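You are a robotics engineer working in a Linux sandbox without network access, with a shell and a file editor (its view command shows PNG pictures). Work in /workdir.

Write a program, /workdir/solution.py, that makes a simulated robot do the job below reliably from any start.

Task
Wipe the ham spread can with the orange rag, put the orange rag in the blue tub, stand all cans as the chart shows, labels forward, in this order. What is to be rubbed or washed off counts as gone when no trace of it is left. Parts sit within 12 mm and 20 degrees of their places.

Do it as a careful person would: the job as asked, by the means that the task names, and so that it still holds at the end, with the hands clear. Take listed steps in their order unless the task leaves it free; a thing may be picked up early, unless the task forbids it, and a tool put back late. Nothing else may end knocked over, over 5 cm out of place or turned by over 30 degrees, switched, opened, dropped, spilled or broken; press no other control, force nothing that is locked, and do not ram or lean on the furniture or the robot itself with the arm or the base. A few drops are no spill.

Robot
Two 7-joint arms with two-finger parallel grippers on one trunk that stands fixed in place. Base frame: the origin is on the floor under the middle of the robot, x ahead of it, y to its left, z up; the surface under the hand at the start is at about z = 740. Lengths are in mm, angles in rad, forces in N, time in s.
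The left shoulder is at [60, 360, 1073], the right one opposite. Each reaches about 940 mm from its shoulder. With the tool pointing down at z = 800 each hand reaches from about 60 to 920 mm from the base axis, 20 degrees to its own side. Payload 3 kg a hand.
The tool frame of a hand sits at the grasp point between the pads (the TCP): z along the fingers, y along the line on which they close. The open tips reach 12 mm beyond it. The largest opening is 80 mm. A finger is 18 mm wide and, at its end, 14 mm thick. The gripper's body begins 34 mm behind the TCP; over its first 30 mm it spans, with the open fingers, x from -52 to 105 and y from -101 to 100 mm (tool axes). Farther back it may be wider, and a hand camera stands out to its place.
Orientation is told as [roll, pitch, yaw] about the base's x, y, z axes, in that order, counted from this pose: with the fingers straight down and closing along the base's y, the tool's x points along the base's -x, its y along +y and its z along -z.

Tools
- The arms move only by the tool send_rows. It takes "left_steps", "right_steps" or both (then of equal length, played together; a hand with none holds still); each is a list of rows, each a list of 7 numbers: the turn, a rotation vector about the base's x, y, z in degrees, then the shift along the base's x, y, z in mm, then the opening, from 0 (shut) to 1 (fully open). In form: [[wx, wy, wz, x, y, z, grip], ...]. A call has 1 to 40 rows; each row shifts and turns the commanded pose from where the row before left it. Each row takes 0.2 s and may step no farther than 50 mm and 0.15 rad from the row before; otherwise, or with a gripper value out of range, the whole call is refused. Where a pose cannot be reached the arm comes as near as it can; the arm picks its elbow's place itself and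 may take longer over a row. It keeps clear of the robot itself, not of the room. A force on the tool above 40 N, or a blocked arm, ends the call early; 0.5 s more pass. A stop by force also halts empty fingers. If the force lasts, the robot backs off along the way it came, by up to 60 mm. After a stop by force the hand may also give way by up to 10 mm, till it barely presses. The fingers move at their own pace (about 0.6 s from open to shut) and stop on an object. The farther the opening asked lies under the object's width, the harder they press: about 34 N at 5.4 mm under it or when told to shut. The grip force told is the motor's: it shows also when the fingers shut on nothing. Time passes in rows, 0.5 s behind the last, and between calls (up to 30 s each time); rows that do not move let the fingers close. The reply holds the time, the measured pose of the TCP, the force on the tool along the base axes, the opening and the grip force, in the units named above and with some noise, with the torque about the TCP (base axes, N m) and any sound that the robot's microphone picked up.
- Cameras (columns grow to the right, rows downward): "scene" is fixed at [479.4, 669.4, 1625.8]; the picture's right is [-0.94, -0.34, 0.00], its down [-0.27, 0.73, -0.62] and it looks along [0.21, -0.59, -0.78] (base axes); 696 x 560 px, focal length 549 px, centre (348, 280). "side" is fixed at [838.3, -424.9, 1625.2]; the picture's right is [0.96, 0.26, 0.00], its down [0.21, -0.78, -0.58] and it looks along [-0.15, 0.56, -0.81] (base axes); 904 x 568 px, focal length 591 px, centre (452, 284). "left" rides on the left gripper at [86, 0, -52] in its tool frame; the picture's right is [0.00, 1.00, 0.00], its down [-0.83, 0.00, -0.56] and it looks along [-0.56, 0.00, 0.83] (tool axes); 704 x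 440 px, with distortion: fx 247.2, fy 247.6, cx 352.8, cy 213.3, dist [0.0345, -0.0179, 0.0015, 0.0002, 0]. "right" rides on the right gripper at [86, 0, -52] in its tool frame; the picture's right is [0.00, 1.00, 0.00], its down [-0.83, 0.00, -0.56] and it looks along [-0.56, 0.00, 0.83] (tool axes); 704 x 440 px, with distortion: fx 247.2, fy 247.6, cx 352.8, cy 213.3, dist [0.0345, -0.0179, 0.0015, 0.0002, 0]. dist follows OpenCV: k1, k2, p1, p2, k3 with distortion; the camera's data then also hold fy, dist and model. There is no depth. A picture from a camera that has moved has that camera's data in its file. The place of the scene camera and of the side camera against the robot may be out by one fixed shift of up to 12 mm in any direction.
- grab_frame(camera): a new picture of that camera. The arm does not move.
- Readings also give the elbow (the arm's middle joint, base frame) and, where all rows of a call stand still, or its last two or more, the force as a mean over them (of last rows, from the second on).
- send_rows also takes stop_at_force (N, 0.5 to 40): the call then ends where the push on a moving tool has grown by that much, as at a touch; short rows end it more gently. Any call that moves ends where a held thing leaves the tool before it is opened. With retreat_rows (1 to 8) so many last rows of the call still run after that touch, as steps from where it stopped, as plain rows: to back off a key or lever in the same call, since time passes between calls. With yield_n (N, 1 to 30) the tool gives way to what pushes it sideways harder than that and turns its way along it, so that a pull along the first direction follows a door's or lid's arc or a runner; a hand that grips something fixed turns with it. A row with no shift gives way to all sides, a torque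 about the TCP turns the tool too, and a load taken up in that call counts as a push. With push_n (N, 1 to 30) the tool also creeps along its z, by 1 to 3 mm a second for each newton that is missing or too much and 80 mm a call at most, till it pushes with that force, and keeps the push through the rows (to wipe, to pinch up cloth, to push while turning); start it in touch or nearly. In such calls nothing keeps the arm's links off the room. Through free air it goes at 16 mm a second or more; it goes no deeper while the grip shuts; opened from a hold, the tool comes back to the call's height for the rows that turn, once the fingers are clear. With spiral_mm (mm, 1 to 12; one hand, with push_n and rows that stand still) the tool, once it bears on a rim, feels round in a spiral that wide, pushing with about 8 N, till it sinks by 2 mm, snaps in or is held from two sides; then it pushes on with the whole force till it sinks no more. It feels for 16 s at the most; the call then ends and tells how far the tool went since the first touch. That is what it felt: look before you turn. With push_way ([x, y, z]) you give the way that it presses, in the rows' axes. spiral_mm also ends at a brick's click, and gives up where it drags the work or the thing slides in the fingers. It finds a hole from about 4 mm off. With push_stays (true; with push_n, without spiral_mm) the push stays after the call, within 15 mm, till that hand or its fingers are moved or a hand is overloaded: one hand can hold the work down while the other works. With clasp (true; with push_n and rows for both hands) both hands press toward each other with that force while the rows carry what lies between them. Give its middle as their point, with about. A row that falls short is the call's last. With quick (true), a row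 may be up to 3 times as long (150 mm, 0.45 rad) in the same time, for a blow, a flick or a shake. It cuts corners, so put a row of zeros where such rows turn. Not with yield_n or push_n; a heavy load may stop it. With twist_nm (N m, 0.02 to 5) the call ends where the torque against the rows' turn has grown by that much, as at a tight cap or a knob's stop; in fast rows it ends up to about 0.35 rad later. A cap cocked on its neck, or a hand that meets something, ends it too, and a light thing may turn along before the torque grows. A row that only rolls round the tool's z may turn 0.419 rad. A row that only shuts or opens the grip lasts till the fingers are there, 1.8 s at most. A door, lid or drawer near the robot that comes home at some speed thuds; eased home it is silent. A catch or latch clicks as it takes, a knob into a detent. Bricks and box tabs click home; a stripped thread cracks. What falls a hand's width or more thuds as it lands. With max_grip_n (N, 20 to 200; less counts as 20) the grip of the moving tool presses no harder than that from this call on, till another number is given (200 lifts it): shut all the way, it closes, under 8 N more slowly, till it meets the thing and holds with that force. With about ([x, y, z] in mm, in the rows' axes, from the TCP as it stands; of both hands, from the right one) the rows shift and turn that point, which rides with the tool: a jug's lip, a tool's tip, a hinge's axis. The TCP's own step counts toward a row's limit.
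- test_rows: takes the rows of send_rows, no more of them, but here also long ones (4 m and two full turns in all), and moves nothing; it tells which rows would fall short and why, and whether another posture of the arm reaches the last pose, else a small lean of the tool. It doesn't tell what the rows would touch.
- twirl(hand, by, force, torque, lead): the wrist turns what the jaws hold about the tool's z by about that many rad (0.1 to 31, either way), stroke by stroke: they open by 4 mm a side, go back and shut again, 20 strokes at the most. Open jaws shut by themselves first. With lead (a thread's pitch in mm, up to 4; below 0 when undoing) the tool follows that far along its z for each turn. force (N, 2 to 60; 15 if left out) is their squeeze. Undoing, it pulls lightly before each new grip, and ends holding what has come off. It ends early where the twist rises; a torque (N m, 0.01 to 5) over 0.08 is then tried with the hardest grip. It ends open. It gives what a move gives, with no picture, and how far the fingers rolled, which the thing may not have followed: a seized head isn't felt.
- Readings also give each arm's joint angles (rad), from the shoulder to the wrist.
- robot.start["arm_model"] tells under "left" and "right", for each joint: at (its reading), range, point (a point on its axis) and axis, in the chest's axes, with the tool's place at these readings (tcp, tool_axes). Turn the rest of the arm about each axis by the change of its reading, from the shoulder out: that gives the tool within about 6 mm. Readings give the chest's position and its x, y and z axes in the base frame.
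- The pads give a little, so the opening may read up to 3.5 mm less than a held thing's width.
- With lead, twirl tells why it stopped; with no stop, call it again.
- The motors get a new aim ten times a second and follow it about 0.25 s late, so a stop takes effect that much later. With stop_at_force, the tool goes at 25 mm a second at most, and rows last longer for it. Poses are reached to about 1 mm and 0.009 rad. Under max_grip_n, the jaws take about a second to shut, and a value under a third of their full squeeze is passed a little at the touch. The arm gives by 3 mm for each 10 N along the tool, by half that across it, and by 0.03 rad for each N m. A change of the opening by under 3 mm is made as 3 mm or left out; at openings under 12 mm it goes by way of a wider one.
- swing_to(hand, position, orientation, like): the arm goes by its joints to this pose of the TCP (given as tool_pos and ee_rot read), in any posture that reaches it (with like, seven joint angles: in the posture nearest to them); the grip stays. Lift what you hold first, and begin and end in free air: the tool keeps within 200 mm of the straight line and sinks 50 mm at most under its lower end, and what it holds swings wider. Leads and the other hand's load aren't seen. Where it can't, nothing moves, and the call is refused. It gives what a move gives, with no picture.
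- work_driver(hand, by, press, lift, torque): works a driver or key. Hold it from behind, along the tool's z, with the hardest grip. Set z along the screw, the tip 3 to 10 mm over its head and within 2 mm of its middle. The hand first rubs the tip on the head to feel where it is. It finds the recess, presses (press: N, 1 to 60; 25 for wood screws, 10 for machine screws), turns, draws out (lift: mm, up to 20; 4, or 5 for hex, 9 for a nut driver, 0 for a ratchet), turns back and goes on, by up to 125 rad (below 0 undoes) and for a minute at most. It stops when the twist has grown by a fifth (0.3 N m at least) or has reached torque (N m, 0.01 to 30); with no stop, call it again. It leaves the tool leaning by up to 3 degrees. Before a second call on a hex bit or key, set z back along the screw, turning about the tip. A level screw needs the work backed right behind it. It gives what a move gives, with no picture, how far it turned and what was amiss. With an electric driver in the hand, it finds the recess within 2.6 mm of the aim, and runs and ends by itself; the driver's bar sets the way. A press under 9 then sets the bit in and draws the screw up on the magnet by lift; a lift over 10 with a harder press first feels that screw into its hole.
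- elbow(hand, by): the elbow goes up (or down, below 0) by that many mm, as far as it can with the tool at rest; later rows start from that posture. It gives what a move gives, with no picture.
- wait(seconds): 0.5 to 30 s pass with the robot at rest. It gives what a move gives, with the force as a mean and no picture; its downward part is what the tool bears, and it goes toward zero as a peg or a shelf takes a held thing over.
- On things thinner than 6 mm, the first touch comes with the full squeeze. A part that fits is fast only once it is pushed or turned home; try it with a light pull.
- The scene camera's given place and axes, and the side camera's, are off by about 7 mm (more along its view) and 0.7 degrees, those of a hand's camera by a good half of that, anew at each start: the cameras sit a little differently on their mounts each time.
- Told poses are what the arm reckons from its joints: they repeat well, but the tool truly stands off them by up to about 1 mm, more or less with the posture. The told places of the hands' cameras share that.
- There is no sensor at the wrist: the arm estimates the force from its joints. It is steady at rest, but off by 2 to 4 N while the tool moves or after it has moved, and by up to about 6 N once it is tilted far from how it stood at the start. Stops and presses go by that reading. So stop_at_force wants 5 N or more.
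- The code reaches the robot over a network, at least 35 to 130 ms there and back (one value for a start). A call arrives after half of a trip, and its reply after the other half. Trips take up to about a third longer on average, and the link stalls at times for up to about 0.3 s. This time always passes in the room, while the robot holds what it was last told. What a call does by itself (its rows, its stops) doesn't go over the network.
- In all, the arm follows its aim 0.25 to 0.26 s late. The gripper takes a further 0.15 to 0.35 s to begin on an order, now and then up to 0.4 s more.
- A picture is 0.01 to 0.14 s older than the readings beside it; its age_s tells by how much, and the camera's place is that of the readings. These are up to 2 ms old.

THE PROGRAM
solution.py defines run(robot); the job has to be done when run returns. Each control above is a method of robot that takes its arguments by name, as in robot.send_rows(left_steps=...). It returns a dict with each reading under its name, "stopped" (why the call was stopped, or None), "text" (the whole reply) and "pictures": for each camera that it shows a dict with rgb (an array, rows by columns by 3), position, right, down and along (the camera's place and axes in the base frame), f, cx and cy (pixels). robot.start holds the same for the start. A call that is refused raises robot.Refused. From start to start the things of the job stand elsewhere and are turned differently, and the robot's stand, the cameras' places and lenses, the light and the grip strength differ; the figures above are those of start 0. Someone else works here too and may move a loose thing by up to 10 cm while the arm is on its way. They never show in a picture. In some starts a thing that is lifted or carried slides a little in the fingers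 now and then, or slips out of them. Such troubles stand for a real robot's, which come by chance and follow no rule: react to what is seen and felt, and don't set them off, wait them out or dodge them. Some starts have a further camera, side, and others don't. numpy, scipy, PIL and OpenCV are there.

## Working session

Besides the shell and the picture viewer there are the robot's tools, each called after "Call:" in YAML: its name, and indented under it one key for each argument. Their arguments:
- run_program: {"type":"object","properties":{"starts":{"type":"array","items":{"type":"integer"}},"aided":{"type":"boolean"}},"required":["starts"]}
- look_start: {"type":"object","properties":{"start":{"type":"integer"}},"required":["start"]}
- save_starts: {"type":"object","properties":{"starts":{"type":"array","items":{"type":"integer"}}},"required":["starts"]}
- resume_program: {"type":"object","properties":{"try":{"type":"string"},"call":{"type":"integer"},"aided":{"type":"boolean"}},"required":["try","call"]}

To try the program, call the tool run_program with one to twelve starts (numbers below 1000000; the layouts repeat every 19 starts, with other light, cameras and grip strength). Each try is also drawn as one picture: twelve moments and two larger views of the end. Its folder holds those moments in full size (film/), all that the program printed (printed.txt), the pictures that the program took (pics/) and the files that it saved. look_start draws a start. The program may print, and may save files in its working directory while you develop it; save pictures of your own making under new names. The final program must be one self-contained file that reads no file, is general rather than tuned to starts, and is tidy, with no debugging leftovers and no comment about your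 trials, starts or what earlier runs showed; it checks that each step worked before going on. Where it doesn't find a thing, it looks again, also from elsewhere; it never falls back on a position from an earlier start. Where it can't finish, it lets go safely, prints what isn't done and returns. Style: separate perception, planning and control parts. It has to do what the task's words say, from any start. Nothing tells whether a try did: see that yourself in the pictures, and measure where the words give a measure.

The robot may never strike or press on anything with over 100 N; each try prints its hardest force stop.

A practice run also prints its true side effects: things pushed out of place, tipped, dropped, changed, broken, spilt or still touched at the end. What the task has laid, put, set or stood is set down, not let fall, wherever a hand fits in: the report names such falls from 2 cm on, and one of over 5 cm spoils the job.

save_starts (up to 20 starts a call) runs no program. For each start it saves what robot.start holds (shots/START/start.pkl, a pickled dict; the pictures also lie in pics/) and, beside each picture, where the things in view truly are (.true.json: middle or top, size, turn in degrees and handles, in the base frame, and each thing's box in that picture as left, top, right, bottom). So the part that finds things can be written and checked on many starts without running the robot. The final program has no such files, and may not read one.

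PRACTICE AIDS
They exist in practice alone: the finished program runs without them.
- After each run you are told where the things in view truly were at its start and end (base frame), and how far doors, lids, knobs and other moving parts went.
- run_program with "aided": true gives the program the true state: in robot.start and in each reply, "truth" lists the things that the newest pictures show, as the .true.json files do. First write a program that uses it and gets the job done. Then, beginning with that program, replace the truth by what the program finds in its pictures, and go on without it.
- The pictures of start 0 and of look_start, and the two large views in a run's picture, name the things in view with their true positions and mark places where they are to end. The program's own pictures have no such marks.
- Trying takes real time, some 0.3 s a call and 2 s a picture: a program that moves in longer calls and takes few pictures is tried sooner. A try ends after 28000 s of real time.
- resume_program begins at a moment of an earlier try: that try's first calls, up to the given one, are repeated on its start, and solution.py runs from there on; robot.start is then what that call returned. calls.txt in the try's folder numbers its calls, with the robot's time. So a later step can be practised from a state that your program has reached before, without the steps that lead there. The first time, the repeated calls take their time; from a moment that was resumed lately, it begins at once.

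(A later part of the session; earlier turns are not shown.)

```bash
cd /workdir && cat src/30_cans.py src/32_strays.py
```

```text
# ======================================================================================
# Perception: cans
# ======================================================================================

NO_KIND = -1


@dataclass(eq=False)
class Can:
    """A can: its middle, its axes (columns: label front, sideways, toward the lid) and its kind."""
    centre: np.ndarray
    axes: np.ndarray = field(default_factory=lambda: np.eye(3))
    kind: int = NO_KIND
    match: float = 0.0

    @classmethod
    def standing(cls, foot, front=0.0, kind=NO_KIND):
        return cls(np.asarray(foot, float) + UP * CAN_H / 2, turn_z(front), kind)

    @property
    def name(self):
        return KINDS[self.kind] + " can"

    @property
    def foot(self):
        return self.centre - self.axes[:, 2] * CAN_H / 2

    @property
    def lid(self):
        return self.centre + self.axes[:, 2] * CAN_H / 2

    @property
    def front(self):
        return float(heading_of(self.axes[:, 0]))

    @property
    def lean(self):
        return float(np.degrees(np.arccos(np.clip(self.axes[2, 2], -1, 1))))

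    @property
    def upright(self):
        return self.lean < 6

    def flipped(self):
        return replace(self, axes=self.axes * [1, -1, -1])

    def world(self, local):
        return self.centre + local @ self.axes.T

    def outline(self, margin=1.0):
        ring = (CAN_R + margin) * level(np.arange(0.0, 360.0, 15.0))
        return self.world(np.vstack([ring + UP * (CAN_H / 2 + margin), ring - UP * CAN_H / 2]))

    def held_in(self, tool):
        """The can in the frame of a tool (TCP and axes)."""
        return replace(self, centre=(self.centre - tool[0]) @ tool[1], axes=tool[1].T @ self.axes)

    def carried_by(self, tool):
        """A can given in a tool's frame, back in the base frame."""
        return replace(self, centre=tool[0] + tool[1] @ self.centre, axes=tool[1] @ self.axes)

    def nudged(self, shift, turn):
        """The can shifted (mm) and turned about its middle (rotation vector, degrees)."""
        spin = cv2.Rodrigues(np.radians(np.asarray(turn, float)))[0]
        return replace(self, centre=self.centre + shift, axes=spin @ self.axes)


LABEL_R, LABEL_STEP = 25.9, 3.0
LABELS = cv2.imdecode(np.frombuffer(base64.b64decode(LABEL_SHEET), np.uint8), cv2.IMREAD_COLOR)
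LABELS = LABELS[..., ::-1].reshape(len(KINDS), -1, 120, 3).astype(np.float32)
LABEL_ROWS = LABELS.shape[1]


def wall_grid(fineness):
    """Points of the label's raster on a can's wall, in the can's axes, and their normals."""
    angles = (np.arange(120 * fineness) + 0.5) * LABEL_STEP / fineness - 180
    heights = 42 - (np.arange(LABEL_ROWS * fineness) + 0.5) * 2 / fineness
    normals = level(angles)
    return LABEL_R * normals[None] + heights[:, None, None] * UP, normals


WALL, WALL_NORMALS = wall_grid(2)
WALL_TRUST = np.interp(np.arange(LABEL_ROWS), [0, 1, LABEL_ROWS - 10, LABEL_ROWS - 1], [0.4, 1, 1, 0.15])


def tint(colours):
    """Colour without brightness: the shares of red, green and blue."""
    return colours / (colours.sum(-1, keepdims=True) + 15)


def pattern(colours, weight):
    """The print on an unrolled label, with the shading taken out."""
    def spread(values):
        return ndimage.uniform_filter(values, (15, 17, 1), mode=("constant", "wrap", "constant"))
    tone = np.log(colours + 25)
    return tone - spread(tone * weight[..., None]) / (spread(weight[..., None]) + 1e-6)


LABEL_PATTERNS = np.array([pattern(label, np.ones(label.shape[:2], np.float32)) for label in LABELS])


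def unroll(can, view):
    """The can's wall as the view shows it, on the label's raster, with a weight for each spot."""
    eye = (view.position - can.centre) @ can.axes
    facing = (WALL_NORMALS @ eye - LABEL_R) / np.linalg.norm(eye - LABEL_R * WALL_NORMALS, axis=1)
    shown = facing > 0.2
    colours, weight = np.zeros(WALL.shape, np.float32), np.zeros(WALL.shape[:2], np.float32)
    if shown.any():
        colours[:, shown], seen = view.sample(can.world(WALL[:, shown]))
        weight[:, shown] = seen * np.minimum(facing[shown] - 0.2, 0.35) / 0.35
    size = (120, LABEL_ROWS)
    weight = weight.reshape(LABEL_ROWS, 2, 120, 2).min((1, 3)) * WALL_TRUST[:, None]
    near = min(1.0, 170.0 / np.linalg.norm(eye)) ** 2
    return cv2.resize(colours, size, interpolation=cv2.INTER_AREA), (weight * near).astype(np.float32)


def label_scores(can, views):
    """For each kind (rows) and step of turn (columns): how like the print is and how unlike the colours are."""
    def sweep(seen, known):
        both = np.conj(np.fft.rfft(known, axis=2)) * np.fft.rfft(seen, axis=1)
        return np.fft.irfft(both.sum((1, 3)), 120, axis=1)

    cross, known_power, tint_miss = np.zeros((3, len(KINDS), 120))
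    seen_power = amount = 1e-6
    known_tints = ndimage.uniform_filter(tint(LABELS), (1, 5, 5, 1))
    for view in views:
        colours, weight = unroll(can, view)
        if weight.sum() < 10:
            continue
        seen, w = pattern(colours, weight), np.repeat(weight[..., None], 3, -1)
        cross += sweep(seen * w, LABEL_PATTERNS)
        known_power += sweep(w, LABEL_PATTERNS ** 2)
        seen_power += np.sum(w * seen ** 2)
        tints = ndimage.uniform_filter(tint(colours), (5, 5, 1))
        tint_miss += np.sum(w * tints ** 2) - 2 * sweep(w * tints, known_tints) + sweep(w, known_tints ** 2)
        amount += weight.sum()
    likeness = cross / np.sqrt(seen_power * np.abs(known_power) + 1e-6) * min(1.0, amount / 120)
    return likeness, 2.5 * np.maximum(np.sqrt(np.abs(tint_miss) / amount) - 0.1, 0)


def read_label(can, views):
    """The can turned about its own axis as the pictures show it, and with its kind if it had none."""
    scores, off_colour = label_scores(can, views)
    if can.kind == NO_KIND:
        scores -= off_colour
    kind = int(scores.max(1).argmax()) if can.kind == NO_KIND else can.kind
    return replace(can, axes=can.axes @ turn_z(scores[kind].argmax() * LABEL_STEP), kind=kind,
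                   match=float(scores[kind].max()))


def best_reading(guesses, views):
    return max((read_label(guess, views) for guess in guesses), key=lambda reading: reading.match)


def label_likeness(can, view):
    """Correlation of the wall in one view with the can's label, and the amount of wall seen."""
    colours, weight = unroll(can, view)
    if weight.sum() < 10:
        return 0.0, 0.0
    seen, known, w = pattern(colours, weight), pattern(LABELS[can.kind], weight), weight[..., None]
    power = np.sqrt(np.sum(w * seen ** 2) * np.sum(w * known ** 2)) + 1e-6
    return float(np.sum(w * seen * known) / power), float(weight.sum())


def outline_contrast(can, view):
    """Mean contrast (0..1) across the can's outline in the view, and the share of it that is seen."""
    eye = (view.position - can.centre) @ can.axes
    toward, apart = heading_of(eye), np.hypot(eye[0], eye[1])
    edge = np.degrees(np.arccos(min(1.0, CAN_R / apart)))
    end = UP * (CAN_H / 2 - 0.6)
    rim = CAN_R - 0.3
    top_hidden = edge if eye[2] > end[2] else 180 - edge
    top_middle = toward + (180 if eye[2] > end[2] else 0)
    curves = [rim * level(top_middle + np.linspace(-1, 1, 41) * (180 - top_hidden)) + end]
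    if edge > 35:
        for side in (-1, 1):
            curves.append(LABEL_R * level(toward + side * edge) + np.linspace(-30, 38, 13)[:, None] * UP)
    pixels, inside = view.project(can.world(np.vstack(curves)))
    starts = np.cumsum([len(curve) for curve in curves])[:-1]
    along = np.vstack([np.gradient(part, axis=0) for part in np.split(pixels, starts)])
    across = unit(along + 1e-9)[:, ::-1] * [1.2, -1.2]
    colours, seen = view.read(np.stack([pixels + across, pixels - across]))
    seen = seen.all(0) & inside
    jump = np.linalg.norm(colours[0] - colours[1], axis=-1) / (colours.mean((0, 2)) + 30)
    return float(np.sum(seen * jump / (jump + 0.35)) / (seen.sum() + 5)), float(seen.mean())


def clear_of(can, others, views):
    """The views with those other cans blanked out that hide a part of this one."""
    def parting(other):
        """A point between the two cans, and the direction from this one toward the other."""
        spines = [np.linspace(one.foot, one.lid, 9)[1:-1] for one in (can, other)]
        return min((((a + b) / 2, b - a) for a, b in itertools.product(*spines)), key=lambda pair: pair[1] @ pair[1])

    fences = [(other.outline(), *parting(other)) for other in others if np.linalg.norm(other.centre - can.centre) > 25]
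    return [view.without([outline for outline, point, way in fences if (view.position - point) @ way > 0])
            for view in views]


def best_views(can, others, views, count):
    """The views that show most of the can's wall, with the other cans blanked out."""
    views = clear_of(can, others, sorted(views, key=lambda view: distance(view.position, can.centre))[:9])
    amounts = np.array([unroll(can, view)[1].sum() for view in views])
    return [views[i] for i in np.argsort(-amounts)[:count] if amounts[i] >= 0.2 * amounts.max()]


def fit_can(can, views, freedoms):
    """The can moved so that its label and outline fit the views best.

    Each freedom is a shift and a turn (six numbers) about as large as the doubt in that direction.
    """
    freedoms = np.array(freedoms, float)

    def moved(amounts):
        change = amounts @ freedoms
        return can.nudged(change[:3], change[3:])

    label_weights = np.array([min(1.0, unroll(can, view)[1].sum() / 500) for view in views])
    edge_weights = np.array([outline_contrast(can, view)[1] * min(1.0, 170 / np.linalg.norm(
        view.position - can.lid)) for view in views])

    def cost(amounts):
        trial = moved(amounts)
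        return 0.004 * amounts @ amounts - sum(
            (a * label_likeness(trial, view)[0] if a > 0.03 else 0) + b * outline_contrast(trial, view)[0]
            for view, a, b in zip(views, label_weights, edge_weights))

    simplex = np.vstack([np.zeros(len(freedoms)), np.eye(len(freedoms)) * 0.6])
    found = moved(minimize(cost, simplex[0], method="Nelder-Mead",
                           options=dict(initial_simplex=simplex, xatol=0.04, fatol=0.002, maxfev=220)).x)
    likeness, amounts = np.array([label_likeness(found, view) for view in views]).T
    return replace(found, match=float(likeness @ amounts / max(amounts.sum(), 120)))


STANDING = [(2.5, 0, 0, 0, 0, 0), (0, 2.5, 0, 0, 0, 0), (0, 0, 0, 0, 0, 5)]
ANY_WAY = np.diag([3.0, 3.0, 3.0, 6.0, 6.0, 6.0])
SURE_MATCH, GOOD_MATCH = 0.45, 0.8


def better_fit(usual, unusual):
    """The usual fit, unless the other one matches clearly better."""
    return unusual if unusual.match > max(usual.match + 0.1, SURE_MATCH + 0.05) else usual


def fit_freely(can, others, views):
    """The best fit of a can in any pose, from a rough guess of its middle and axis."""
    for _ in range(3):
        chosen = best_views(can, others, views, 4)
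        can = fit_can(read_label(can, chosen), chosen, ANY_WAY)
    return can


def ring_map(views, plan, z):
    """How much each spot of the plan looks like the middle of a lid at height z."""
    reach = int(30 / plan.step)
    di, dj = np.mgrid[-reach:reach + 1, -reach:reach + 1] * plan.step
    radius, angle = np.hypot(di, dj), np.arctan2(di, dj)
    ring = np.exp(-((radius - 25.5) / 2.5) ** 2) + 0.3 * np.exp(-((radius - 20) / 2.5) ** 2)
    ring /= ring.sum()
    points = plan.points(z)
    total, weights = np.zeros((2,) + points.shape[:2], np.float32)
    for view in views:
        colours, seen = view.sample(points)
        colours = cv2.GaussianBlur(np.log(colours + 25), (0, 0), 0.7)
        gj, gi = (cv2.Sobel(colours, -1, *order) / 8 for order in ((1, 0), (0, 1)))
        power = ((gi ** 2 + gj ** 2).sum(-1) + 0.004) / (seen + 1e-9)
        score = (cv2.filter2D((gj ** 2 - gi ** 2).sum(-1) / power, -1, ring * np.cos(2 * angle))
                 + cv2.filter2D(2 * (gi * gj).sum(-1) / power, -1, ring * np.sin(2 * angle)))
        shown = cv2.filter2D(seen.astype(np.float32), -1, ring)
        away = np.linalg.norm(view.position - points, axis=-1)
        weight = (np.clip(steepness(view, points) - 0.3, 0, 0.4) * np.clip(4 * shown - 2.6, 0, 1)
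                  * np.minimum(1, 250 / away) ** 2)
        total += weight * score
        weights += weight
    return total / (weights + 0.04)


def lid_spots(views, plan, z, least=0.2):
    """Feet of the cans whose lids show at about height z, the clearest first."""
    score = ring_map(views, plan, z - 1)
    peaks = np.argwhere((score == ndimage.maximum_filter(score, int(60 / plan.step))) & (score > least))
    peaks = sorted(peaks, key=lambda peak: -score[tuple(peak)])
    return [np.append(plan.place(peak), z - CAN_H) for peak in peaks]


def study_can(can, others, views):
    """Kind, place and turn of a can on end whose place is known to a few millimetres."""
    views = best_views(can, others, views, 3)
    guesses = [can.nudged((*shift, 0), (0, 0, 0)) for shift in itertools.product((-3, 0, 3), repeat=2)]
    return fit_can(best_reading(guesses, views), views, STANDING)


def can_under_lid(guess, others, views):
    """The can that belongs to a lid: as a rule it stands, but it may lean or be upside down."""
    can = study_can(guess, others, views)
    if can.match < GOOD_MATCH:
        can = better_fit(can, study_can(guess.flipped(), others, views))
    if 0.3 < can.match < 0.65:
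        can = better_fit(can, fit_freely(can, others, views))
    return can


def find_again(can, others, view):
    """The standing can as one close picture shows it, or None if it is not where it should be."""
    if steepness(view, can.lid) < 0.5:                  # the lid shows too flat: go by the label
        seen = study_can(can, others, [view])
        return seen if seen.match > SURE_MATCH else None
    views = clear_of(can, others, [view])
    shifts = [foot + UP * CAN_H - can.lid for foot in lid_spots(views, Plan.around(can.lid, 48, 1.5), can.lid[2], 0.25)]
    for shift in shifts:
        if np.linalg.norm(shift) < 14:
            guess = replace(can, centre=can.centre + shift)
            seen = fit_can(guess, views, STANDING)
            return seen if seen.match > GOOD_MATCH else better_fit(seen, study_can(guess, others, [view]))
    return None


def between_pads(held):
    """A can given in the tool's frame, centred and squared as the pads hold it."""
    axis = held.axes[:, 2]
    return held.nudged(held.centre * [0, -1, 0], np.degrees(np.cross(axis, unit(axis * [1, 0, 1]))))


def fit_held(can, view, doubt):
    """A can between the fingers, which let it slide, pivot about the pads and spin.

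    If its label showed well before and now does not, it is looked for farther off.
    """
    tcp, axes = view.tool
    along, closing = can.axes[:, 2], axes[:, 1]
    across, swing = np.cross(closing, along), np.cross(closing, can.centre - tcp) * np.radians(1.0)
    freedoms = [(*1.5 * across, 0, 0, 0), (*0.6 * closing, 0, 0, 0), (0, 0, 0, *3 * along)]
    if doubt:
        freedoms += [(*doubt * along, 0, 0, 0), (*doubt * swing, *doubt * closing)]
    seen = fit_can(can, [view], freedoms)
    if can.match < 0.65 or seen.match > min(GOOD_MATCH, can.match - 0.08):
        return seen

    def slid(down, aside, angle):
        arm = Rotation.from_rotvec(angle * closing, degrees=True).apply(can.centre - tcp - down * along + aside * across)
        return can.nudged(tcp + arm - can.centre, angle * closing)

    guesses = itertools.starmap(slid, itertools.product(range(-4, 21, 4), range(-8, 9, 4), range(-48, 49, 6)))
    far_off = fit_can(best_reading(guesses, [view]), [view], freedoms)
    return better_fit(seen, far_off) if far_off.match > can.match - 0.15 else seen


# ======================================================================================
# Perception: cans that lie, lean or stand on other things
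# ======================================================================================

def tones(colours):
    """Red against green, green against blue, and brightness, as logarithms."""
    logs = np.log(colours + 10)
    return np.stack([logs[..., 0] - logs[..., 1], logs[..., 1] - logs[..., 2], logs.mean(-1)], -1)


TONE_BINS = (56, 56, 14)
LIGHTS = np.array([[0.7, 0.7, 0.7], [1, 1, 1], [1, 1.08, 1.2], [1.35, 1.45, 1.6], [1.55, 1.75, 2.1]])      # on a label


def tone_index(colours):
    scaled = (tones(colours) - [-1.4, -1.0, 2.4]) / [0.06, 0.06, 0.24]
    return np.ravel_multi_index(tuple(np.moveaxis(scaled.astype(int), -1, 0)), TONE_BINS, mode="clip")


def tone_shares(indices, blur):
    counts = np.bincount(indices.ravel(), minlength=np.prod(TONE_BINS)).reshape(TONE_BINS)
    return ndimage.gaussian_filter(counts / counts.sum(), blur).ravel() + 2e-6


def colour_votes(views, kind, points):
    """How much the views show the colours of that kind's label round each of the points (a raster)."""
    indices = [tone_index(view.colours) for view in views]
    usual = tone_shares(np.concatenate([index[view.clear > 0] for index, view in zip(indices, views)]), 0.6)
    label = np.minimum(LABELS[kind] * LIGHTS[:, None, None], 250)
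    odds = np.clip(np.log(tone_shares(tone_index(label), (1.4, 1.4, 0.8)) / usual), -0.7, 2.5)
    total, weights = np.zeros((2,) + points.shape[:-1])
    for index, view in zip(indices, views):
        marked = copy.copy(view)
        marked.colours = cv2.GaussianBlur(np.dstack([odds[index] * (view.clear > 0)] * 3).astype(np.float32), (0, 0), 11)
        votes, seen = marked.sample(points)
        weight = seen * np.minimum(1, 260 / np.linalg.norm(points - view.position, axis=-1)) ** 3
        total += weight * votes[..., 0]
        weights += weight
    return total / (weights + 0.7)


def all_round(count):
    """Axes (columns) whose z directions are spread evenly over the sphere."""
    steps = np.arange(count)
    return Rotation.from_euler("ZY", np.column_stack([2.39996 * steps, np.arccos(1 - (2 * steps + 1) / count)])).as_matrix()


def rough_likeness(view, kind, centres, directions):
    """For a can at each centre with its axis in each direction: how well a coarse label fits the view."""
    def normalised(colours):
        tone = np.log(colours + 25)
        tone -= tone.mean((-3, -1), keepdims=True)
        cast = tone.mean((-3, -2), keepdims=True)
        return unit((tone - 0.6 * cast).reshape(*tone.shape[:-3], -1) + 1e-6)

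    label = cv2.resize(cv2.GaussianBlur(LABELS[kind][1:41], (0, 0), 1.5), (24, 10), interpolation=cv2.INTER_AREA)
    patches = normalised(np.array([np.roll(label, -turn, axis=1)[:, :8] for turn in range(24)]))
    eye = view.position - centres
    soft = copy.copy(view)
    soft.colours = cv2.GaussianBlur(view.colours, (0, 0), 2.8 * view.focal[0] / np.linalg.norm(eye.mean(0)))
    aside = unit(np.cross(directions, eye[:, None]))
    toward = np.cross(aside, directions)
    cos, sin, _ = level(np.arange(-52.5, 53, 15)).T[..., None]
    arcs = centres[:, None, None] + LABEL_R * (toward[:, :, None] * cos + aside[:, :, None] * sin)
    wall = arcs[:, :, None] + (directions[:, None] * np.arange(36, -37, -8)[:, None])[:, :, None]
    colours, seen = soft.sample(wall.reshape(len(centres), -1, 3))
    likeness = (normalised(colours.reshape(wall.shape)) @ patches.T).max(-1)
    weight = np.clip(2.5 * np.sum(toward * unit(eye)[:, None], -1) - 1, 0, 1) * seen.reshape(*likeness.shape, -1).mean(-1) ** 3
    return likeness, weight


def stray_near(centres, kind, others, views):
    """The can of that kind that fits the views best with its middle near one of the centres."""
    middle = Can(centres.mean(0), kind=kind)
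    views = clear_of(middle, others, views)
    shown = [view.sample(centres[None])[1].mean() / max(200, np.linalg.norm(view.position - middle.centre)) ** 2
             for view in views]
    views = [views[i] for i in np.argsort(shown)[::-1][:5]]
    axes = all_round(170)
    likeness, weight = np.array([rough_likeness(view, kind, centres, axes[:, :, 2]) for view in views]).swapaxes(0, 1)
    score = np.sum(likeness * weight, axis=0) / (weight.sum(0) + 0.5)
    best = np.unravel_index(np.argsort(-score, axis=None)[:30], score.shape)
    return best_reading([Can(centres[i], axes[j], kind) for i, j in zip(*best)], views)


def find_stray(views, kind, others, points, distractions):
    """A can of that kind in whatever pose, other than the known ones, near one of the points (a raster); or None."""
    solids = [other.outline(3.0) for other in others] + distractions
    votes = colour_votes([view.without(solids) for view in views], kind, points).ravel()
    points = points.reshape(-1, 3)
    for other in others:
        votes[np.all(np.abs((points - other.centre) @ other.axes) < [35, 35, 62], axis=1)] = -9
    for _ in range(14):
        apart = distance(points, points[votes.argmax()])
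        can = stray_near(points[(apart < 34) & (votes > -9)], kind, others, views)
        if can.match > 0.25:
            can = fit_freely(stray_near(points[distance(points, can.centre) < 24], kind, others, views), others, views)
            if can.match > SURE_MATCH + 0.1 and read_label(replace(can, kind=NO_KIND), best_views(can, others, views, 4)).kind == kind:
                return can
        votes[apart < 34] = -9
        votes[apart < 70] -= 0.15
    return None


def find_stray_again(can, others, view):
    """A can that may have rolled a little, as one close picture shows it; or None."""
    seen = fit_freely(can, others, [view])
    if seen.match < GOOD_MATCH:
        centres = Plan.around(can.centre, 48, 6.0).points(can.centre[2]).reshape(-1, 3)
        seen = better_fit(seen, fit_freely(stray_near(centres, can.kind, others, [view]), others, [view]))
    return seen if seen.match > SURE_MATCH else None
```

```bash
cd /workdir && cat src/35_stand.py src/40_rag.py src/45_scene.py
```

```text
# ======================================================================================
# Perception: stand, chart and tub
# ======================================================================================

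ROWS, COLUMNS = 3, 4
CELLS = list(itertools.product(range(ROWS), range(COLUMNS)))      # low step first, from the left
ROW_PITCH, COLUMN_PITCH, STEP_RISE = 64.0, 79.3, 22.0
CELL_HALF = np.array([31.0, 36.0])
LIP_H, DIVIDER_H, BACK_H = 7.5, 4.0, 25.0
TUB_HALF, TUB_TOP, TUB_FLOOR = np.array([50.0, 75.0]), TABLE_Z + 40.0, TABLE_Z + 4.0
WORK_AREA = ((380, 1080), (-780, 780))


@dataclass(frozen=True, eq=False)
class Frame:
    """A place on the table: local x points away from the robot, y to its left; z stays as it is."""
    origin: np.ndarray
    heading: float

    def world(self, local):
        return np.asarray(local, float) @ turn_z(self.heading).T + np.append(self.origin, 0)

    def local(self, points):
        return (points - np.append(self.origin, 0)) @ turn_z(self.heading)


def cell_middle(cell):
    """Middle of a cell's floor in the stand's frame."""
    row, column = cell
    return np.array([(row - 1) * ROW_PITCH, (1.5 - column) * COLUMN_PITCH, TABLE_Z + (row + 1) * STEP_RISE])


def mosaic(views, plan, z, feature, least_steep=0.5):
    """Mean of a colour feature over all views on the plane at height z, and the weight behind it."""
    points = plan.points(z)
    total, weights = np.zeros((2,) + points.shape[:2], np.float32)
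    for view in views:
        colours, seen = view.sample(points)
        weight = seen * np.clip(steepness(view, points) - least_steep, 0, 1) ** 2
        total += weight * feature(colours)
        weights += weight
    return total / (weights + 1e-6), weights


def best_frame(plan, maps, stencil, reach, headings):
    """The frame in which the stencils (one a map, as functions of local x and y) score highest."""
    offsets = Plan.around((0, 0), plan.step * (reach // plan.step), plan.step).points(0)
    best = (-np.inf, None)
    for heading in headings:
        x, y, _ = np.moveaxis(offsets @ turn_z(heading), -1, 0)
        score = sum(cv2.filter2D(values, -1, weights.astype(np.float32), borderType=cv2.BORDER_CONSTANT)
                    for values, weights in zip(maps, stencil(x, y)))
        index = np.unravel_index(score.argmax(), score.shape)
        if score[index] > best[0]:
            best = (float(score[index]), Frame(plan.place(index), float(heading)))
    return best


def contrast_stencil(inside, outside):
    return inside / inside.sum() - outside / outside.sum()


def brownness(colours):
    return np.clip((colours[..., 0] - colours[..., 2]) / (colours.sum(-1) + 15), 0, 0.25)


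def find_stand(views):
    """The stand, by its brown floors between grey rails, or None."""
    def stencil(x, y):
        across = np.abs(wrap(y / COLUMN_PITCH * 360)) / 360 * COLUMN_PITCH
        for row in range(ROWS):
            along = np.abs(x - (row - 1) * ROW_PITCH)
            within = (np.abs(y) < 2 * COLUMN_PITCH + 4) & (along < CELL_HALF[0] + 3)
            rails = within & ((across < 3.5) | (along > CELL_HALF[0] - 1))
            yield contrast_stencil(within & (across > 8) & (along < CELL_HALF[0] - 6), rails) / ROWS

    plan = Plan(*WORK_AREA, 2.5)
    maps = [mosaic(views, plan, cell_middle((row, 0))[2] + 3, brownness)[0] for row in range(ROWS)]
    score, stand = best_frame(plan, maps, stencil, 200, np.arange(-42, 43, 2.0))
    return fit_stand(stand, views) if score > 0.015 else None


def floor_edges(eye):
    """Pairs of points just inside and outside the edges of each floor as seen from eye (stand frame)."""
    pairs = []
    spread = np.linspace(-0.6, 0.6, 5)
    for cell in CELLS:
        middle = cell_middle(cell)
        far_wall = BACK_H if cell[0] == ROWS - 1 else STEP_RISE + LIP_H
        for axis, side, wall in ((0, -1, LIP_H), (0, 1, far_wall), (1, -1, DIVIDER_H), (1, 1, DIVIDER_H)):
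            edge = middle[axis] + side * CELL_HALF[axis]
            hidden = max(0.0, side * (eye[axis] - edge)) * wall / (eye[2] - middle[2] - wall)
            if hidden < 12:
                points = np.tile(middle, (2, len(spread), 1))
                points[..., 1 - axis] += spread * CELL_HALF[1 - axis]
                points[..., axis] = edge - side * (hidden + np.array([[1.2], [-1.2]]))
                pairs.append(points)
    return np.concatenate(pairs, axis=1)


def fit_stand(stand, views):
    """The stand's frame moved so that the floors' edges lie where the views show them."""
    middle = stand.world(cell_middle((1, 1.5)))
    views = [view for view in views if steepness(view, middle) > 0.55]
    edges = [floor_edges(stand.local(view.position)) for view in views]

    def moved(change):
        return Frame(stand.origin + change[:2], stand.heading + change[2] / 2)

    def cost(change):
        total = 0.0
        for view, pairs in zip(views, edges):
            colours, seen = view.sample(moved(change).world(pairs))
            total -= np.sum(np.clip(np.subtract(*brownness(colours)), 0, 0.12) * seen.all(0))
        return total

    change = min((np.array(start) for start in itertools.product((-2.0, 0.0, 2.0), repeat=3)), key=cost)
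    simplex = change + np.vstack([np.zeros(3), np.eye(3)])
    return moved(minimize(cost, change, method="Nelder-Mead",
                          options=dict(initial_simplex=simplex, xatol=0.05, fatol=0.01)).x)


CHART_BEHIND, CHART_MIDDLE_Z, CHART_LEAN = 250.0, TABLE_Z + 232.0, np.radians(30.0)
CHART_HALF = np.array([150.0, 212.0])                 # these and the next: up the board, and across it
CHART_PICTURE, CHART_PITCH = np.array([62.0, 46.0]), np.array([88.9, 87.5])
CHART_GRID = (np.array(CELLS) - [1, 1.5]) * [1, -1] * CHART_PITCH + [0, -26.7]


def on_chart(chart, up, left):
    """Points of the leaning board, counted from its middle."""
    return chart.world(np.stack([up * np.sin(CHART_LEAN), left, CHART_MIDDLE_Z + up * np.cos(CHART_LEAN)], -1))


def match_chart(view, guess):
    """Matches of the twelve pictures on a guessed board, at several sizes: score, fits and places."""
    step, top, edge = 2.5, 260.0, 400.0
    colours, seen = view.sample(on_chart(guess, *np.meshgrid(np.arange(top, -top, -step),
                                                             np.arange(edge, -edge, -step), indexing="ij")))
    colours[~seen] = 0
    for scale in (0.75, 0.83, 0.91, 1.0, 1.1, 1.21, 1.33):
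        size = np.round(CHART_PICTURE * scale / step).astype(int)
        fronts = [cv2.resize(label[:, 38:82], size[::-1], interpolation=cv2.INTER_AREA) for label in LABELS]
        tints = cv2.blur(tint(colours), size[::-1], anchor=(0, 0))[:1 - size[0], :1 - size[1]]
        fits = np.array([cv2.matchTemplate(colours, front, cv2.TM_CCOEFF_NORMED)
                         - 2 * np.linalg.norm(tints - tint(front).mean((0, 1)), axis=-1) for front in fronts])
        nearby = ndimage.maximum_filter(fits.max(0), 9)
        places = np.round((CHART_GRID.max(0) - CHART_GRID) * scale / step).astype(int) + 4
        room = nearby.shape - places.max(0) - 4
        score = np.mean([nearby[i:i + room[0], j:j + room[1]] for i, j in places], axis=0)
        places = places + np.unravel_index(score.argmax(), score.shape) - 4
        windows = np.array([fits[:, i:i + 9, j:j + 9] for i, j in places])
        middles = places + np.transpose(np.divmod(windows.max(1).reshape(-1, 81).argmax(1), 9)) + (size - 1) / 2
        yield score.max(), windows.max((2, 3)), on_chart(guess, *([top, edge] - middles * step).T)


def read_chart(view, stand):
    """The chart's frame and the kind that it shows for each cell, or None if it can't be made out."""
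    chart = Frame(stand.world([CHART_BEHIND, 0, 0])[:2], stand.heading)
    for turns in ((-18, -9, 0, 9, 18), (0,)):
        _, fits, middles = max((found for turn in turns
                                for found in match_chart(view, replace(chart, heading=chart.heading + turn))),
                               key=lambda found: found[0])
        pixels = view.project(middles)[0]
        best = least_squares(lambda g: (view.project(on_chart(Frame(g[:2], g[2]), *CHART_GRID.T))[0] - pixels).ravel(),
                             np.append(chart.origin, chart.heading), loss="soft_l1")
        chart = Frame(best.x[:2], best.x[2])
    second, first = np.sort(fits, axis=1)[:, -2:].T
    if first.min() < 0.25 or (first - second).min() < 0.06:
        return None
    return chart, dict(zip(CELLS, fits.argmax(1).tolist()))


def tub_blue(colours):
    red, green, blue = np.moveaxis(tint(colours), -1, 0)
    return ((blue - red > 0.08) & (green - red > 0.09) & (blue > green - 0.02)).astype(np.float32)


def find_tub(views, plan):
    """The tub, by the outline of its blue rim, or None."""
    def stencil(x, y):
        beyond = np.maximum(np.abs(x) - TUB_HALF[0], np.abs(y) - TUB_HALF[1])
        yield contrast_stencil((beyond < 0) & (beyond > -9), (beyond > 0) & (beyond < 9))

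    blue = mosaic(views, plan, TUB_TOP, tub_blue)[0]
    score, tub = best_frame(plan, [blue ** 3], stencil, 104, np.arange(-90, 90, 3.0))
    return tub if score > 0.3 else None


# ======================================================================================
# Perception: the rag and the smear
# ======================================================================================

def rag_shown(view):
    """The view with its first two colours marking the rag's orange and its cream, judged against the wood."""
    tone = tones(cv2.GaussianBlur(view.colours, (0, 0), 1.0))
    sparse = tone[::4, ::4][view.clear[::4, ::4] > 0]
    wood = sparse[(np.abs(sparse[:, 0] - 0.23) < 0.16) & (np.abs(sparse[:, 1] - 0.39) < 0.15)]
    if len(wood) > 100:
        tone -= [*np.median(wood[:, :2], axis=0), np.percentile(wood[:, 2], 75)]
    red, yellow, bright = np.moveaxis(tone, -1, 0)
    orange = (red > 0.22) & (yellow > 0.17) & (np.abs(red - yellow) < 0.25)
    cream = (np.abs(red + 0.11) < 0.07) & (np.abs(yellow + 0.125) < 0.075) & (bright > -0.05)
    marked = copy.copy(view)
    marked.colours = np.dstack([orange, cream, orange | cream]).astype(np.float32)
    return marked


def rag_patch(marked, plan, z):
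    """The spots of the plan that the rag covers, if it lies at height z."""
    orange = ndimage.binary_opening(mosaic(marked, plan, z, lambda marks: marks[..., 0])[0] > 0.6,
                                    iterations=round(4 / plan.step))
    cloth = ndimage.binary_closing(mosaic(marked, plan, z, lambda marks: marks[..., 2])[0] > 0.6,
                                   iterations=round(4 / plan.step))
    pieces, count = ndimage.label(ndimage.binary_opening(cloth, iterations=round(5 / plan.step)))
    amounts = np.bincount(pieces[orange], minlength=count + 1)[1:] * plan.step ** 2
    if count == 0 or amounts.max() < 250:
        return np.zeros_like(cloth)
    return ndimage.binary_fill_holes(pieces == amounts.argmax() + 1)


@dataclass(frozen=True, eq=False)
class Rag:
    """The rag as it lies: a point deep inside it, the heading of its length and the spots that it covers."""
    middle: np.ndarray
    heading: float
    covered: np.ndarray


def find_rag(views, plan, heights):
    """The rag, at that one of the heights where the views agree best about it, or None."""
    marked = [rag_shown(view) for view in views]

    def agreement(z):
        return np.sum(mosaic(marked, plan, z, lambda marks: marks[..., 0])[0] ** 4)

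    z = max(heights, key=agreement)
    patch = rag_patch(marked, plan, z)
    if not patch.any():
        return None
    covered, depth = plan.xy[patch], ndimage.distance_transform_edt(patch)[patch] * plan.step
    off_centre = np.linalg.norm(covered - covered.mean(0), axis=1)
    middle = covered[np.argmax(np.minimum(depth, 25) - 0.4 * off_centre)]
    length = np.linalg.eigh(np.cov(covered.T))[1][:, 1]
    return Rag(np.append(middle, z), float(heading_of(length)), covered)


def rag_in_tub(views, tub):
    """The rag if it lies in the tub, or else None; and over how many mm of the rim it hangs."""
    plan = Plan.around(tub.origin, 100, 2.0)
    beyond = np.max(np.abs(tub.local(plan.points(0))[..., :2]) - TUB_HALF, axis=-1)
    blue, weight = mosaic(views, plan, TUB_TOP - 14, tub_blue, 0.7)
    filled = (beyond < -14) & (blue < 0.4) & (weight > 0)
    if filled.sum() < 0.25 * np.sum(beyond < -14):
        return None, 0.0
    blue, weight = mosaic(views, plan, TUB_TOP, tub_blue, 0.7)
    hidden = (beyond >= -4) & (beyond < -2) & (ndimage.maximum_filter(blue, 5) < 0.25) & (weight > 0)
    covered = plan.xy[filled]
    return Rag(np.append(covered.mean(0), TUB_TOP - 20), tub.heading + 90, covered), hidden.sum() * plan.step


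def smear_on(can, view):
    """How much browner the lid is at its worst spot than on its bare outer ring; None if it is hidden."""
    plan = Plan.around(can.lid, 24, 0.5)
    radius = np.linalg.norm(plan.xy - can.lid[:2], axis=-1)
    colours, seen = view.sample(plan.points(can.lid[2] - 2))
    if not seen[radius < 23].all():
        return None
    tone = tones(colours)
    brown, _, bright = np.moveaxis(tone - np.median(tone[(radius > 17) & (radius < 22)], axis=0), -1, 0)
    return float(ndimage.gaussian_filter(brown * (bright < 0.08), 3.0)[radius < 18].max())      # glints left out


# ======================================================================================
# Perception: what is known of the scene as a whole
# ======================================================================================

TRAY_MARGIN, TRAY_TOP = 44.0, TABLE_Z + 22.0          # the rim, round the middles of the outer cans


@dataclass(eq=False)
class Scene:
    """The things on the table as last seen."""
    stand: Frame
    chart: Frame                      # a guess until the chart has been read
    wanted: dict = None               # the kind of can for each cell
    tub: Frame = None
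    rag: Rag = None
    overhang: float = np.inf          # mm of the tub's rim under the rag; infinite if the rag isn't in it
    cans: list = field(default_factory=list)
    trays: list = field(default_factory=list)           # frame and half size of each
    stocked: set = field(default_factory=set)           # the cells in which a can has been set down
    bare_spots: list = field(default_factory=list)      # where a can may be stood for a new grip
    bad_grips: list = field(default_factory=list)       # hand and pose of each grip that went wrong

    @property
    def forward(self):
        return self.stand.heading + 180.0

    def cell_foot(self, cell):
        return self.stand.world(cell_middle(cell))

    def cell_of(self, can):
        """The cell that the can stands in or on, or None."""
        cell = min(CELLS, key=lambda cell: distance(self.cell_foot(cell), can.foot))
        return cell if distance(self.cell_foot(cell), can.foot) < 35 else None

    def stands_firm(self, can):
        """Whether the can stands upright on the table, in a tray or in a cell."""
        return can.upright and (can.foot[2] < TRAY_Z + 6 or self.cell_of(can) is not None)

    def standing_cans(self):
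        return [can for can in self.cans if can.kind != NO_KIND and self.stands_firm(can)]

    def is_home(self, can):
        """Whether the can has been stood as the chart shows, with a good margin to what is allowed."""
        cell = self.cell_of(can)
        return (cell in self.stocked and self.wanted[cell] == can.kind and can.lean < 4
                and distance(self.cell_foot(cell), can.foot) < 8.5 and abs(wrap(can.front - self.forward)) < 11)

    def open_cells(self):
        done = {self.cell_of(can) for can in self.cans if self.is_home(can)}
        return [cell for cell in CELLS if cell not in done]

    def missing_kinds(self, cans):
        return list((Counter(self.wanted.values()) - Counter(can.kind for can in cans)).elements())

    def off_stand(self, point):
        """How far a point lies outside the stand's outline; negative within it."""
        return float(np.max(np.abs(self.stand.local(point)[:2]) - [1.5 * ROW_PITCH, 2 * COLUMN_PITCH]))

    def off_tub(self, point):
        """How far a point lies outside the tub's outline; negative within it."""
        return float(np.max(np.abs(self.tub.local(point)[:2]) - TUB_HALF))

    def cans_but(self, can):
        return [other for other in self.cans if other is not can]

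    def update(self, can, seen):
        self.cans[self.cans.index(can)] = seen

    def take(self, can):
        """Note that a can has been picked up."""
        self.cans.remove(can)
        if self.cell_of(can):
            self.stocked.discard(self.cell_of(can))
        elif self.stands_firm(can) and all(distance(spot, can.foot) > 20 for spot in self.bare_spots):
            self.bare_spots.append(can.foot)

    def put(self, can):
        """Note that a can has been set down."""
        self.cans.append(can)
        if self.cell_of(can):
            self.stocked.add(self.cell_of(can))


def find_cans(views, scene):
    """All cans on the table; while one is missing, also the lids whose labels can't be read, without a kind."""
    feet = [foot for foot in lid_spots(views, Plan(*WORK_AREA, 2.0), TRAY_Z + CAN_H, 0.27)
            if scene.off_stand(foot) > 15]
    for cell in CELLS:
        middle = scene.cell_foot(cell)
        feet += [foot for foot in lid_spots(views, Plan.around(middle, 60, 2.0), middle[2] + CAN_H, 0.27)
                 if distance(foot, middle) < 28][:1]
    lids = [Can.standing(foot) for foot in feet]
    missed = [Can.standing(can.foot) for can in scene.cans
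              if can.upright and can.kind != NO_KIND and all(distance(can.foot, foot) > 40 for foot in feet)]
    cans = []
    for can in sorted((can_under_lid(guess, lids, views) for guess in lids + missed), key=lambda can: -can.match):
        if can.match > SURE_MATCH + 0.1 and all(distance(can.centre, other.centre) > 45 for other in cans):
            cans.append(can)

    space = scene.stand.world(np.mgrid[-300:176:7.5, -620:621:7.5, CAN_R:205:7.5].T.reshape(-1, 64, 3) + UP * TABLE_Z)
    board = on_chart(scene.chart, *np.mgrid[-1:1:7j, -1:1:7j].reshape(2, -1) * CHART_HALF[:, None])
    for kind in scene.missing_kinds(cans):
        cans += filter(None, [find_stray(views, kind, cans, space, [board])])

    unread = [lid for lid in lids if all(distance(lid.centre[:2], can.centre[:2]) > 50 for can in cans)]
    return cans + unread[:len(scene.missing_kinds(cans))]


def find_trays(scene):
    """The delivery trays, told from the cans that fill them on each side of the stand."""
    trays = []
    for side in (1, -1):
        feet = [can.foot[:2] for can in scene.cans if can.upright and can.kind != NO_KIND
                and scene.off_stand(can.foot) > 0 and side * scene.stand.local(can.foot)[1] > 0]
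        if len(feet) > 3:
            middle, size, heading = cv2.minAreaRect(np.array(feet, np.float32))
            trays.append((Frame(np.array(middle), heading), np.array(size) / 2 + TRAY_MARGIN))
    return trays
```

```bash
cd /workdir && cat src/50_reach.py src/55_room.py
```

```text
# ======================================================================================
# Planning: poses and what the arms can reach
# ======================================================================================

SHOULDER = {hand: np.array([60.0, 360.0 * SIDE[hand], 1073.0]) for hand in HANDS}
UPPER_ARM, FOREARM, FOREARM_KINK = 326.6, 392.8, np.radians(12.1)
HAND_LENGTH, WRIST_OFFSET = 207.0, 88.0
LONGEST_REACH = 715.0                 # shoulder to wrist, with the elbow still a little bent
ROLL_RANGE = (-188.0, 96.0)           # of the last joint, well within its stops


@dataclass(frozen=True, eq=False)
class Pose:
    """A pose of a hand, with angles as for tool_axes. The fields may also be arrays of many poses."""
    position: np.ndarray
    yaw: float
    tilt: float
    bank: float = 0.0

    @property
    def axes(self):
        return tool_axes(self.yaw, self.tilt, self.bank)

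    def shifted(self, shift):
        return replace(self, position=self.position + shift)

    def raised(self, by):
        return self.shifted(np.multiply.outer(by, UP))

    def backed(self, by):
        """Raised in the plane of the pads, so that they slide past what is between them."""
        return self.shifted(by * np.cross(level(self.yaw), self.axes[..., 1]))

    def at_height(self, z):
        return self.raised(z - self.position[..., 2])

    def __getitem__(self, index):
        angles = np.broadcast_arrays(self.yaw, self.tilt, self.bank)
        return Pose(self.position[index], *(angle[index] for angle in angles))


def bearing(hand, position):
    return heading_of(position - SHOULDER[hand])


def hand_pose(hand, position, yaw, tilt, bank=0.0):
    """The pose with its yaw counted in the one turn that this hand's wrist can make."""
    middle = bearing(hand, np.asarray(position, float)) + SIDE[hand] * np.mean(ROLL_RANGE)
    return Pose(np.asarray(position, float), middle + wrap(yaw - middle), tilt, bank)


def pose_of(hand, position, axes):
    """The pose(s) with the given tool axes."""
    return hand_pose(hand, position, heading_of(axes[..., 1]) - 90,
                     np.degrees(np.arctan2(-axes[..., 2, 0], -axes[..., 2, 2])),
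                     np.degrees(np.arcsin(np.clip(axes[..., 2, 1], -1, 1))))


def posture(hand, pose):
    """Wrist point, wrist bend and last joint's angle of the arm with its elbow up."""
    x, y, z = np.moveaxis(pose.axes, -1, 0)
    root = pose.position - HAND_LENGTH * z - SHOULDER[hand]
    forearm = unit(root)
    for _ in range(6):
        offset = unit(forearm - np.sum(forearm * z, -1, keepdims=True) * z + 1e-9)
        wrist = root - WRIST_OFFSET * offset
        span = np.linalg.norm(wrist, axis=-1)
        droop = np.arccos(np.clip((span ** 2 + FOREARM ** 2 - UPPER_ARM ** 2) / (2 * span * FOREARM), -1, 1))
        slope = (np.arcsin(wrist[..., 2] / span) - droop - FOREARM_KINK)[..., None]
        forearm = unit(wrist * [1, 1, 0]) * np.cos(slope) + UP * np.sin(slope)
    bend = np.degrees(np.arccos(np.clip(np.sum(forearm * z, -1), -1, 1)))
    plain = pose.yaw - bearing(hand, pose.position)
    roll = plain + wrap(-np.degrees(np.arctan2(np.sum(offset * y, -1), -np.sum(offset * x, -1))) - plain)
    return wrist + SHOULDER[hand], bend, SIDE[hand] * roll


def reach_to_spare(hand, pose):
    """How many mm farther the arm could stretch at each pose; negative where it can't take the pose."""
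    wrist, bend, roll = posture(hand, pose)
    spare = LONGEST_REACH - np.linalg.norm(wrist - SHOULDER[hand], axis=-1)
    return np.where((bend > 12) & (bend < 150) & (roll > ROLL_RANGE[0]) & (roll < ROLL_RANGE[1]), spare, -99.0)


def within_reach(hand, pose, spare=0.0):
    """The pose(s), drawn toward the shoulder until the arm has that much length to spare."""
    for _ in range(3):
        arm = posture(hand, pose)[0] - SHOULDER[hand]
        excess = np.maximum(np.linalg.norm(arm, axis=-1) + spare - LONGEST_REACH, 0)
        pose = replace(pose, position=pose.position - excess[..., None] * unit(arm * [1, 1, 0]))
    return pose


def blend(start, end, shares):
    """Poses at the given shares of the way from start to end."""
    return Pose(*(a + np.multiply.outer(shares, b - a) for a, b in zip(astuple(start), astuple(end))))


# ======================================================================================
# Planning: room for the hand, and ways through the air
# ======================================================================================

def box_edges(low, high, spacing=14.0):
    """Points along the edges of a box."""
    marks = [np.linspace(a, b, int(np.ceil(abs(b - a) / spacing)) + 1) for a, b in zip(low, high)]
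    points = np.array(list(itertools.product(*marks)))
    return points[np.sum((points == low) | (points == high), axis=1) >= 2]


HAND_BODY = np.vstack([                                               # tool frame
    box_edges((-21, -102, -110), (21, 102, -34), 19.0),
    box_edges((-52, -15, -80), (-30, 15, -44)),
    box_edges((75, -13, -84), (111, 13, -48)),
    np.linspace((28, 0, -88), (80, 0, -62), 5),
    *(48 * level(np.arange(0.0, 360.0, 30.0)) - UP * back for back in (110, 155, 200, 250))])
HANGING_RAG = np.vstack([level(np.arange(0.0, 360.0, 30.0)) * [long, wide, 0] + UP * down
                         for long, wide, down in ((30, 16, 10), (75, 42, 70), (75, 42, 125), (20, 20, 150))])


def finger_points(gap):
    one = np.vstack([box_edges((-10.5, gap / 2, -6), (10.5, gap / 2 + 15, 12.5), 11.0),
                     box_corners((-10.5, gap / 2 + 15, -35), (10.5, gap / 2 + 26, -25))])
    return np.vstack([one, one * [1, -1, 1]])


def hand_points(gap, load=()):
    return np.vstack([HAND_BODY, finger_points(gap), np.reshape(load, (-1, 3))])


def placed(pose, points):
    """Points of the tool frame at each of the poses."""
    return pose.position[..., None, :] + points @ np.swapaxes(pose.axes, -1, -2)


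def room_to_can(points, can):
    """Distance of points from a can and from all that is under it."""
    axis = can.axes[:, 2] * (1 if can.axes[2, 2] > 0 else -1)
    cos, sin = axis[2], np.hypot(*axis[:2])
    if sin < 0.02:
        return np.maximum(distance(points[..., :2], can.centre[:2]) - CAN_R, points[..., 2] - can.centre[2] - CAN_H / 2)
    x, y, z = np.moveaxis((points - can.centre) @ turn_z(heading_of(axis)), -1, 0)
    aside = np.maximum(np.hypot(np.maximum(np.abs(x) - sin * CAN_H / 2, 0), y) - CAN_R,
                       np.abs(x) - sin * CAN_H / 2 - cos * CAN_R)
    return np.max([aside, np.hypot(np.maximum(z * sin - x * cos, 0), y) - CAN_R, z * cos + x * sin - CAN_H / 2], axis=0)


@dataclass(frozen=True, eq=False)
class Block:
    """A box on the table; a hollow one has only its walls."""
    frame: Frame
    half: np.ndarray
    top: float
    hollow: bool = False

    def room(self, points):
        aside = np.max(np.abs(self.frame.local(points)[..., :2]) - self.half, axis=-1)
        return np.maximum(np.abs(aside + 2) - 4 if self.hollow else aside, points[..., 2] - self.top)


def stand_blocks(stand):
    """The steps of the stand up to their lips, and its back wall."""
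    steps = [(cell_middle((row, 1.5)) + UP * LIP_H, ROW_PITCH / 2 + 3) for row in range(ROWS)]
    back = (cell_middle((ROWS - 1, 1.5)) + [ROW_PITCH / 2, 0, BACK_H], 6.0)
    return [Block(Frame(stand.world(top)[:2], stand.heading), np.array([half, 2 * COLUMN_PITCH + 5]), top[2])
            for top, half in steps + [back]]


LOW_FLOOR = TRAY_Z + 2.0


class Obstacles:
    """What a hand must keep clear of. Everything counts as solid down to the table."""

    def __init__(self, scene=None, but=None, floor=TRAY_TOP + 2):
        self.cans, self.blocks, self.chart, self.floor = [], [], None, floor
        if scene is not None:
            self.cans, self.chart = scene.cans_but(but), scene.chart
            self.blocks = stand_blocks(scene.stand) + [Block(*tray, TRAY_TOP, True) for tray in scene.trays]
            if scene.tub is not None:
                self.blocks.append(Block(scene.tub, TUB_HALF, TUB_TOP + 3, True))

    def without(self, cans):
        other = copy.copy(self)
        other.cans = [can for can in self.cans if can not in cans]
        return other

    def room(self, points):
        """The least distance of each set of points (last axis but one) from the obstacles."""
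        room = points[..., 2] - self.floor
        low, high = points.reshape(-1, 3).min(0), points.reshape(-1, 3).max(0)
        for can in self.cans:
            if np.all((can.centre > low - 90) & (can.centre < high + 90)):
                room = np.minimum(room, room_to_can(points, can))
        for block in self.blocks:
            if block.top > max(self.floor, low[2] - 70):
                room = np.minimum(room, block.room(points))
        if self.chart is not None:
            x, y, z = np.moveaxis(self.chart.local(points) - UP * CHART_MIDDLE_Z, -1, 0)
            before = z * np.sin(CHART_LEAN) - x * np.cos(CHART_LEAN)
            room = np.minimum(room, np.max([before, np.abs(y) - CHART_HALF[1],
                                            z - CHART_HALF[0] * np.cos(CHART_LEAN)], axis=0) - 6)
        return room.min(-1)


OVER_CANS = TRAY_Z + CAN_H + 14.0     # all that travels stays above any can that stands at table height
TRAVEL_ROOM = 12.0


def plain_route(hand, start, goal, obstacles, points):
    """Legs that go straight through free air, or else up, across as low as may be, and down; or None."""
    shares = np.linspace(0, 1, 25)
    spare = 24 * np.sqrt(np.sin(np.pi * shares))
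    straight = within_reach(hand, blend(start, goal, shares), spare)
    swept = placed(straight, points)
    if (swept[..., 2].min() > OVER_CANS and obstacles.room(swept).min() > 2 * TRAVEL_ROOM
            and reach_to_spare(hand, straight[1:]).min() > -5):
        return [straight]
    hangs = np.max(-placed(blend(start, goal, shares).at_height(0.0), points)[..., 2])
    lowest = max(start.position[2], goal.position[2], OVER_CANS + hangs)
    for z in lowest + np.arange(0, 130, 8.0):
        across = within_reach(hand, blend(start.at_height(z), goal.at_height(z), shares), spare)
        if reach_to_spare(hand, across[1:]).min() < -5:
            return None
        if obstacles.room(placed(across, points)).min() >= TRAVEL_ROOM:
            up = within_reach(hand, blend(start, start.at_height(z), shares[::4]))
            down = within_reach(hand, blend(goal.at_height(z), goal, shares[::4]))
            return [leg for leg in (up, across, down) if leg is across or np.ptp(leg.position[:, 2]) > 0.5]
    return None


def route(hand, start, goal, obstacles, points):
    """A plain route if there is one, or else one that turns the hand at a place nearer the robot."""
    legs = plain_route(hand, start, goal, obstacles, points)
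    if legs is None:
        z = max(start.position[2], goal.position[2], OVER_CANS + 120)
        near = np.array([570.0, SIDE[hand] * 200.0, z])
        stops = [start] + [Pose(near, pose.yaw - bearing(hand, pose.position) + bearing(hand, near), 0.0)
                           for pose in (start, goal)] + [goal]
        parts = [plain_route(hand, a, b, obstacles, points) for a, b in zip(stops, stops[1:])]
        legs = None if any(part is None for part in parts) else sum(parts, [])
    return legs


def easiest_pose(hand, point, obstacles, points, lift=0.0, along=None, past=(0.0, 0.0),
                 tilts=(0, 10, -10, 20, -20, 30)):
    """The least awkward pose at a point from which the hand can also rise by `lift`, and its cost.

    With `along`, the fingers are to close along that heading if they can. With `past`, the TCP
    stands that far beyond the point and to its left, as seen from the hand's camera.
    """
    yaw, tilt = (grid.ravel().astype(float) for grid in np.meshgrid(np.arange(0, 360, 10), tilts))
    poses = hand_pose(hand, point + past[0] * level(yaw) + past[1] * level(yaw + 90), yaw, tilt)
    spare = np.minimum(reach_to_spare(hand, poses), reach_to_spare(hand, poses.raised(lift)))
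    room = obstacles.room(placed(poses, points))
    costs = (np.abs(tilt - tilts[0]) / 8 + np.abs(poses.yaw - bearing(hand, point)) / 120
             + 0.2 * np.maximum(16 - room, 0) + np.maximum(1.3 - spare / 20, 0) ** 2)
    if along is not None:
        costs += 4 * np.cos(np.radians(yaw - along)) ** 2
    costs[(spare < 6) | (room < 4)] = np.inf
    return poses[costs.argmin()], costs.min()
```

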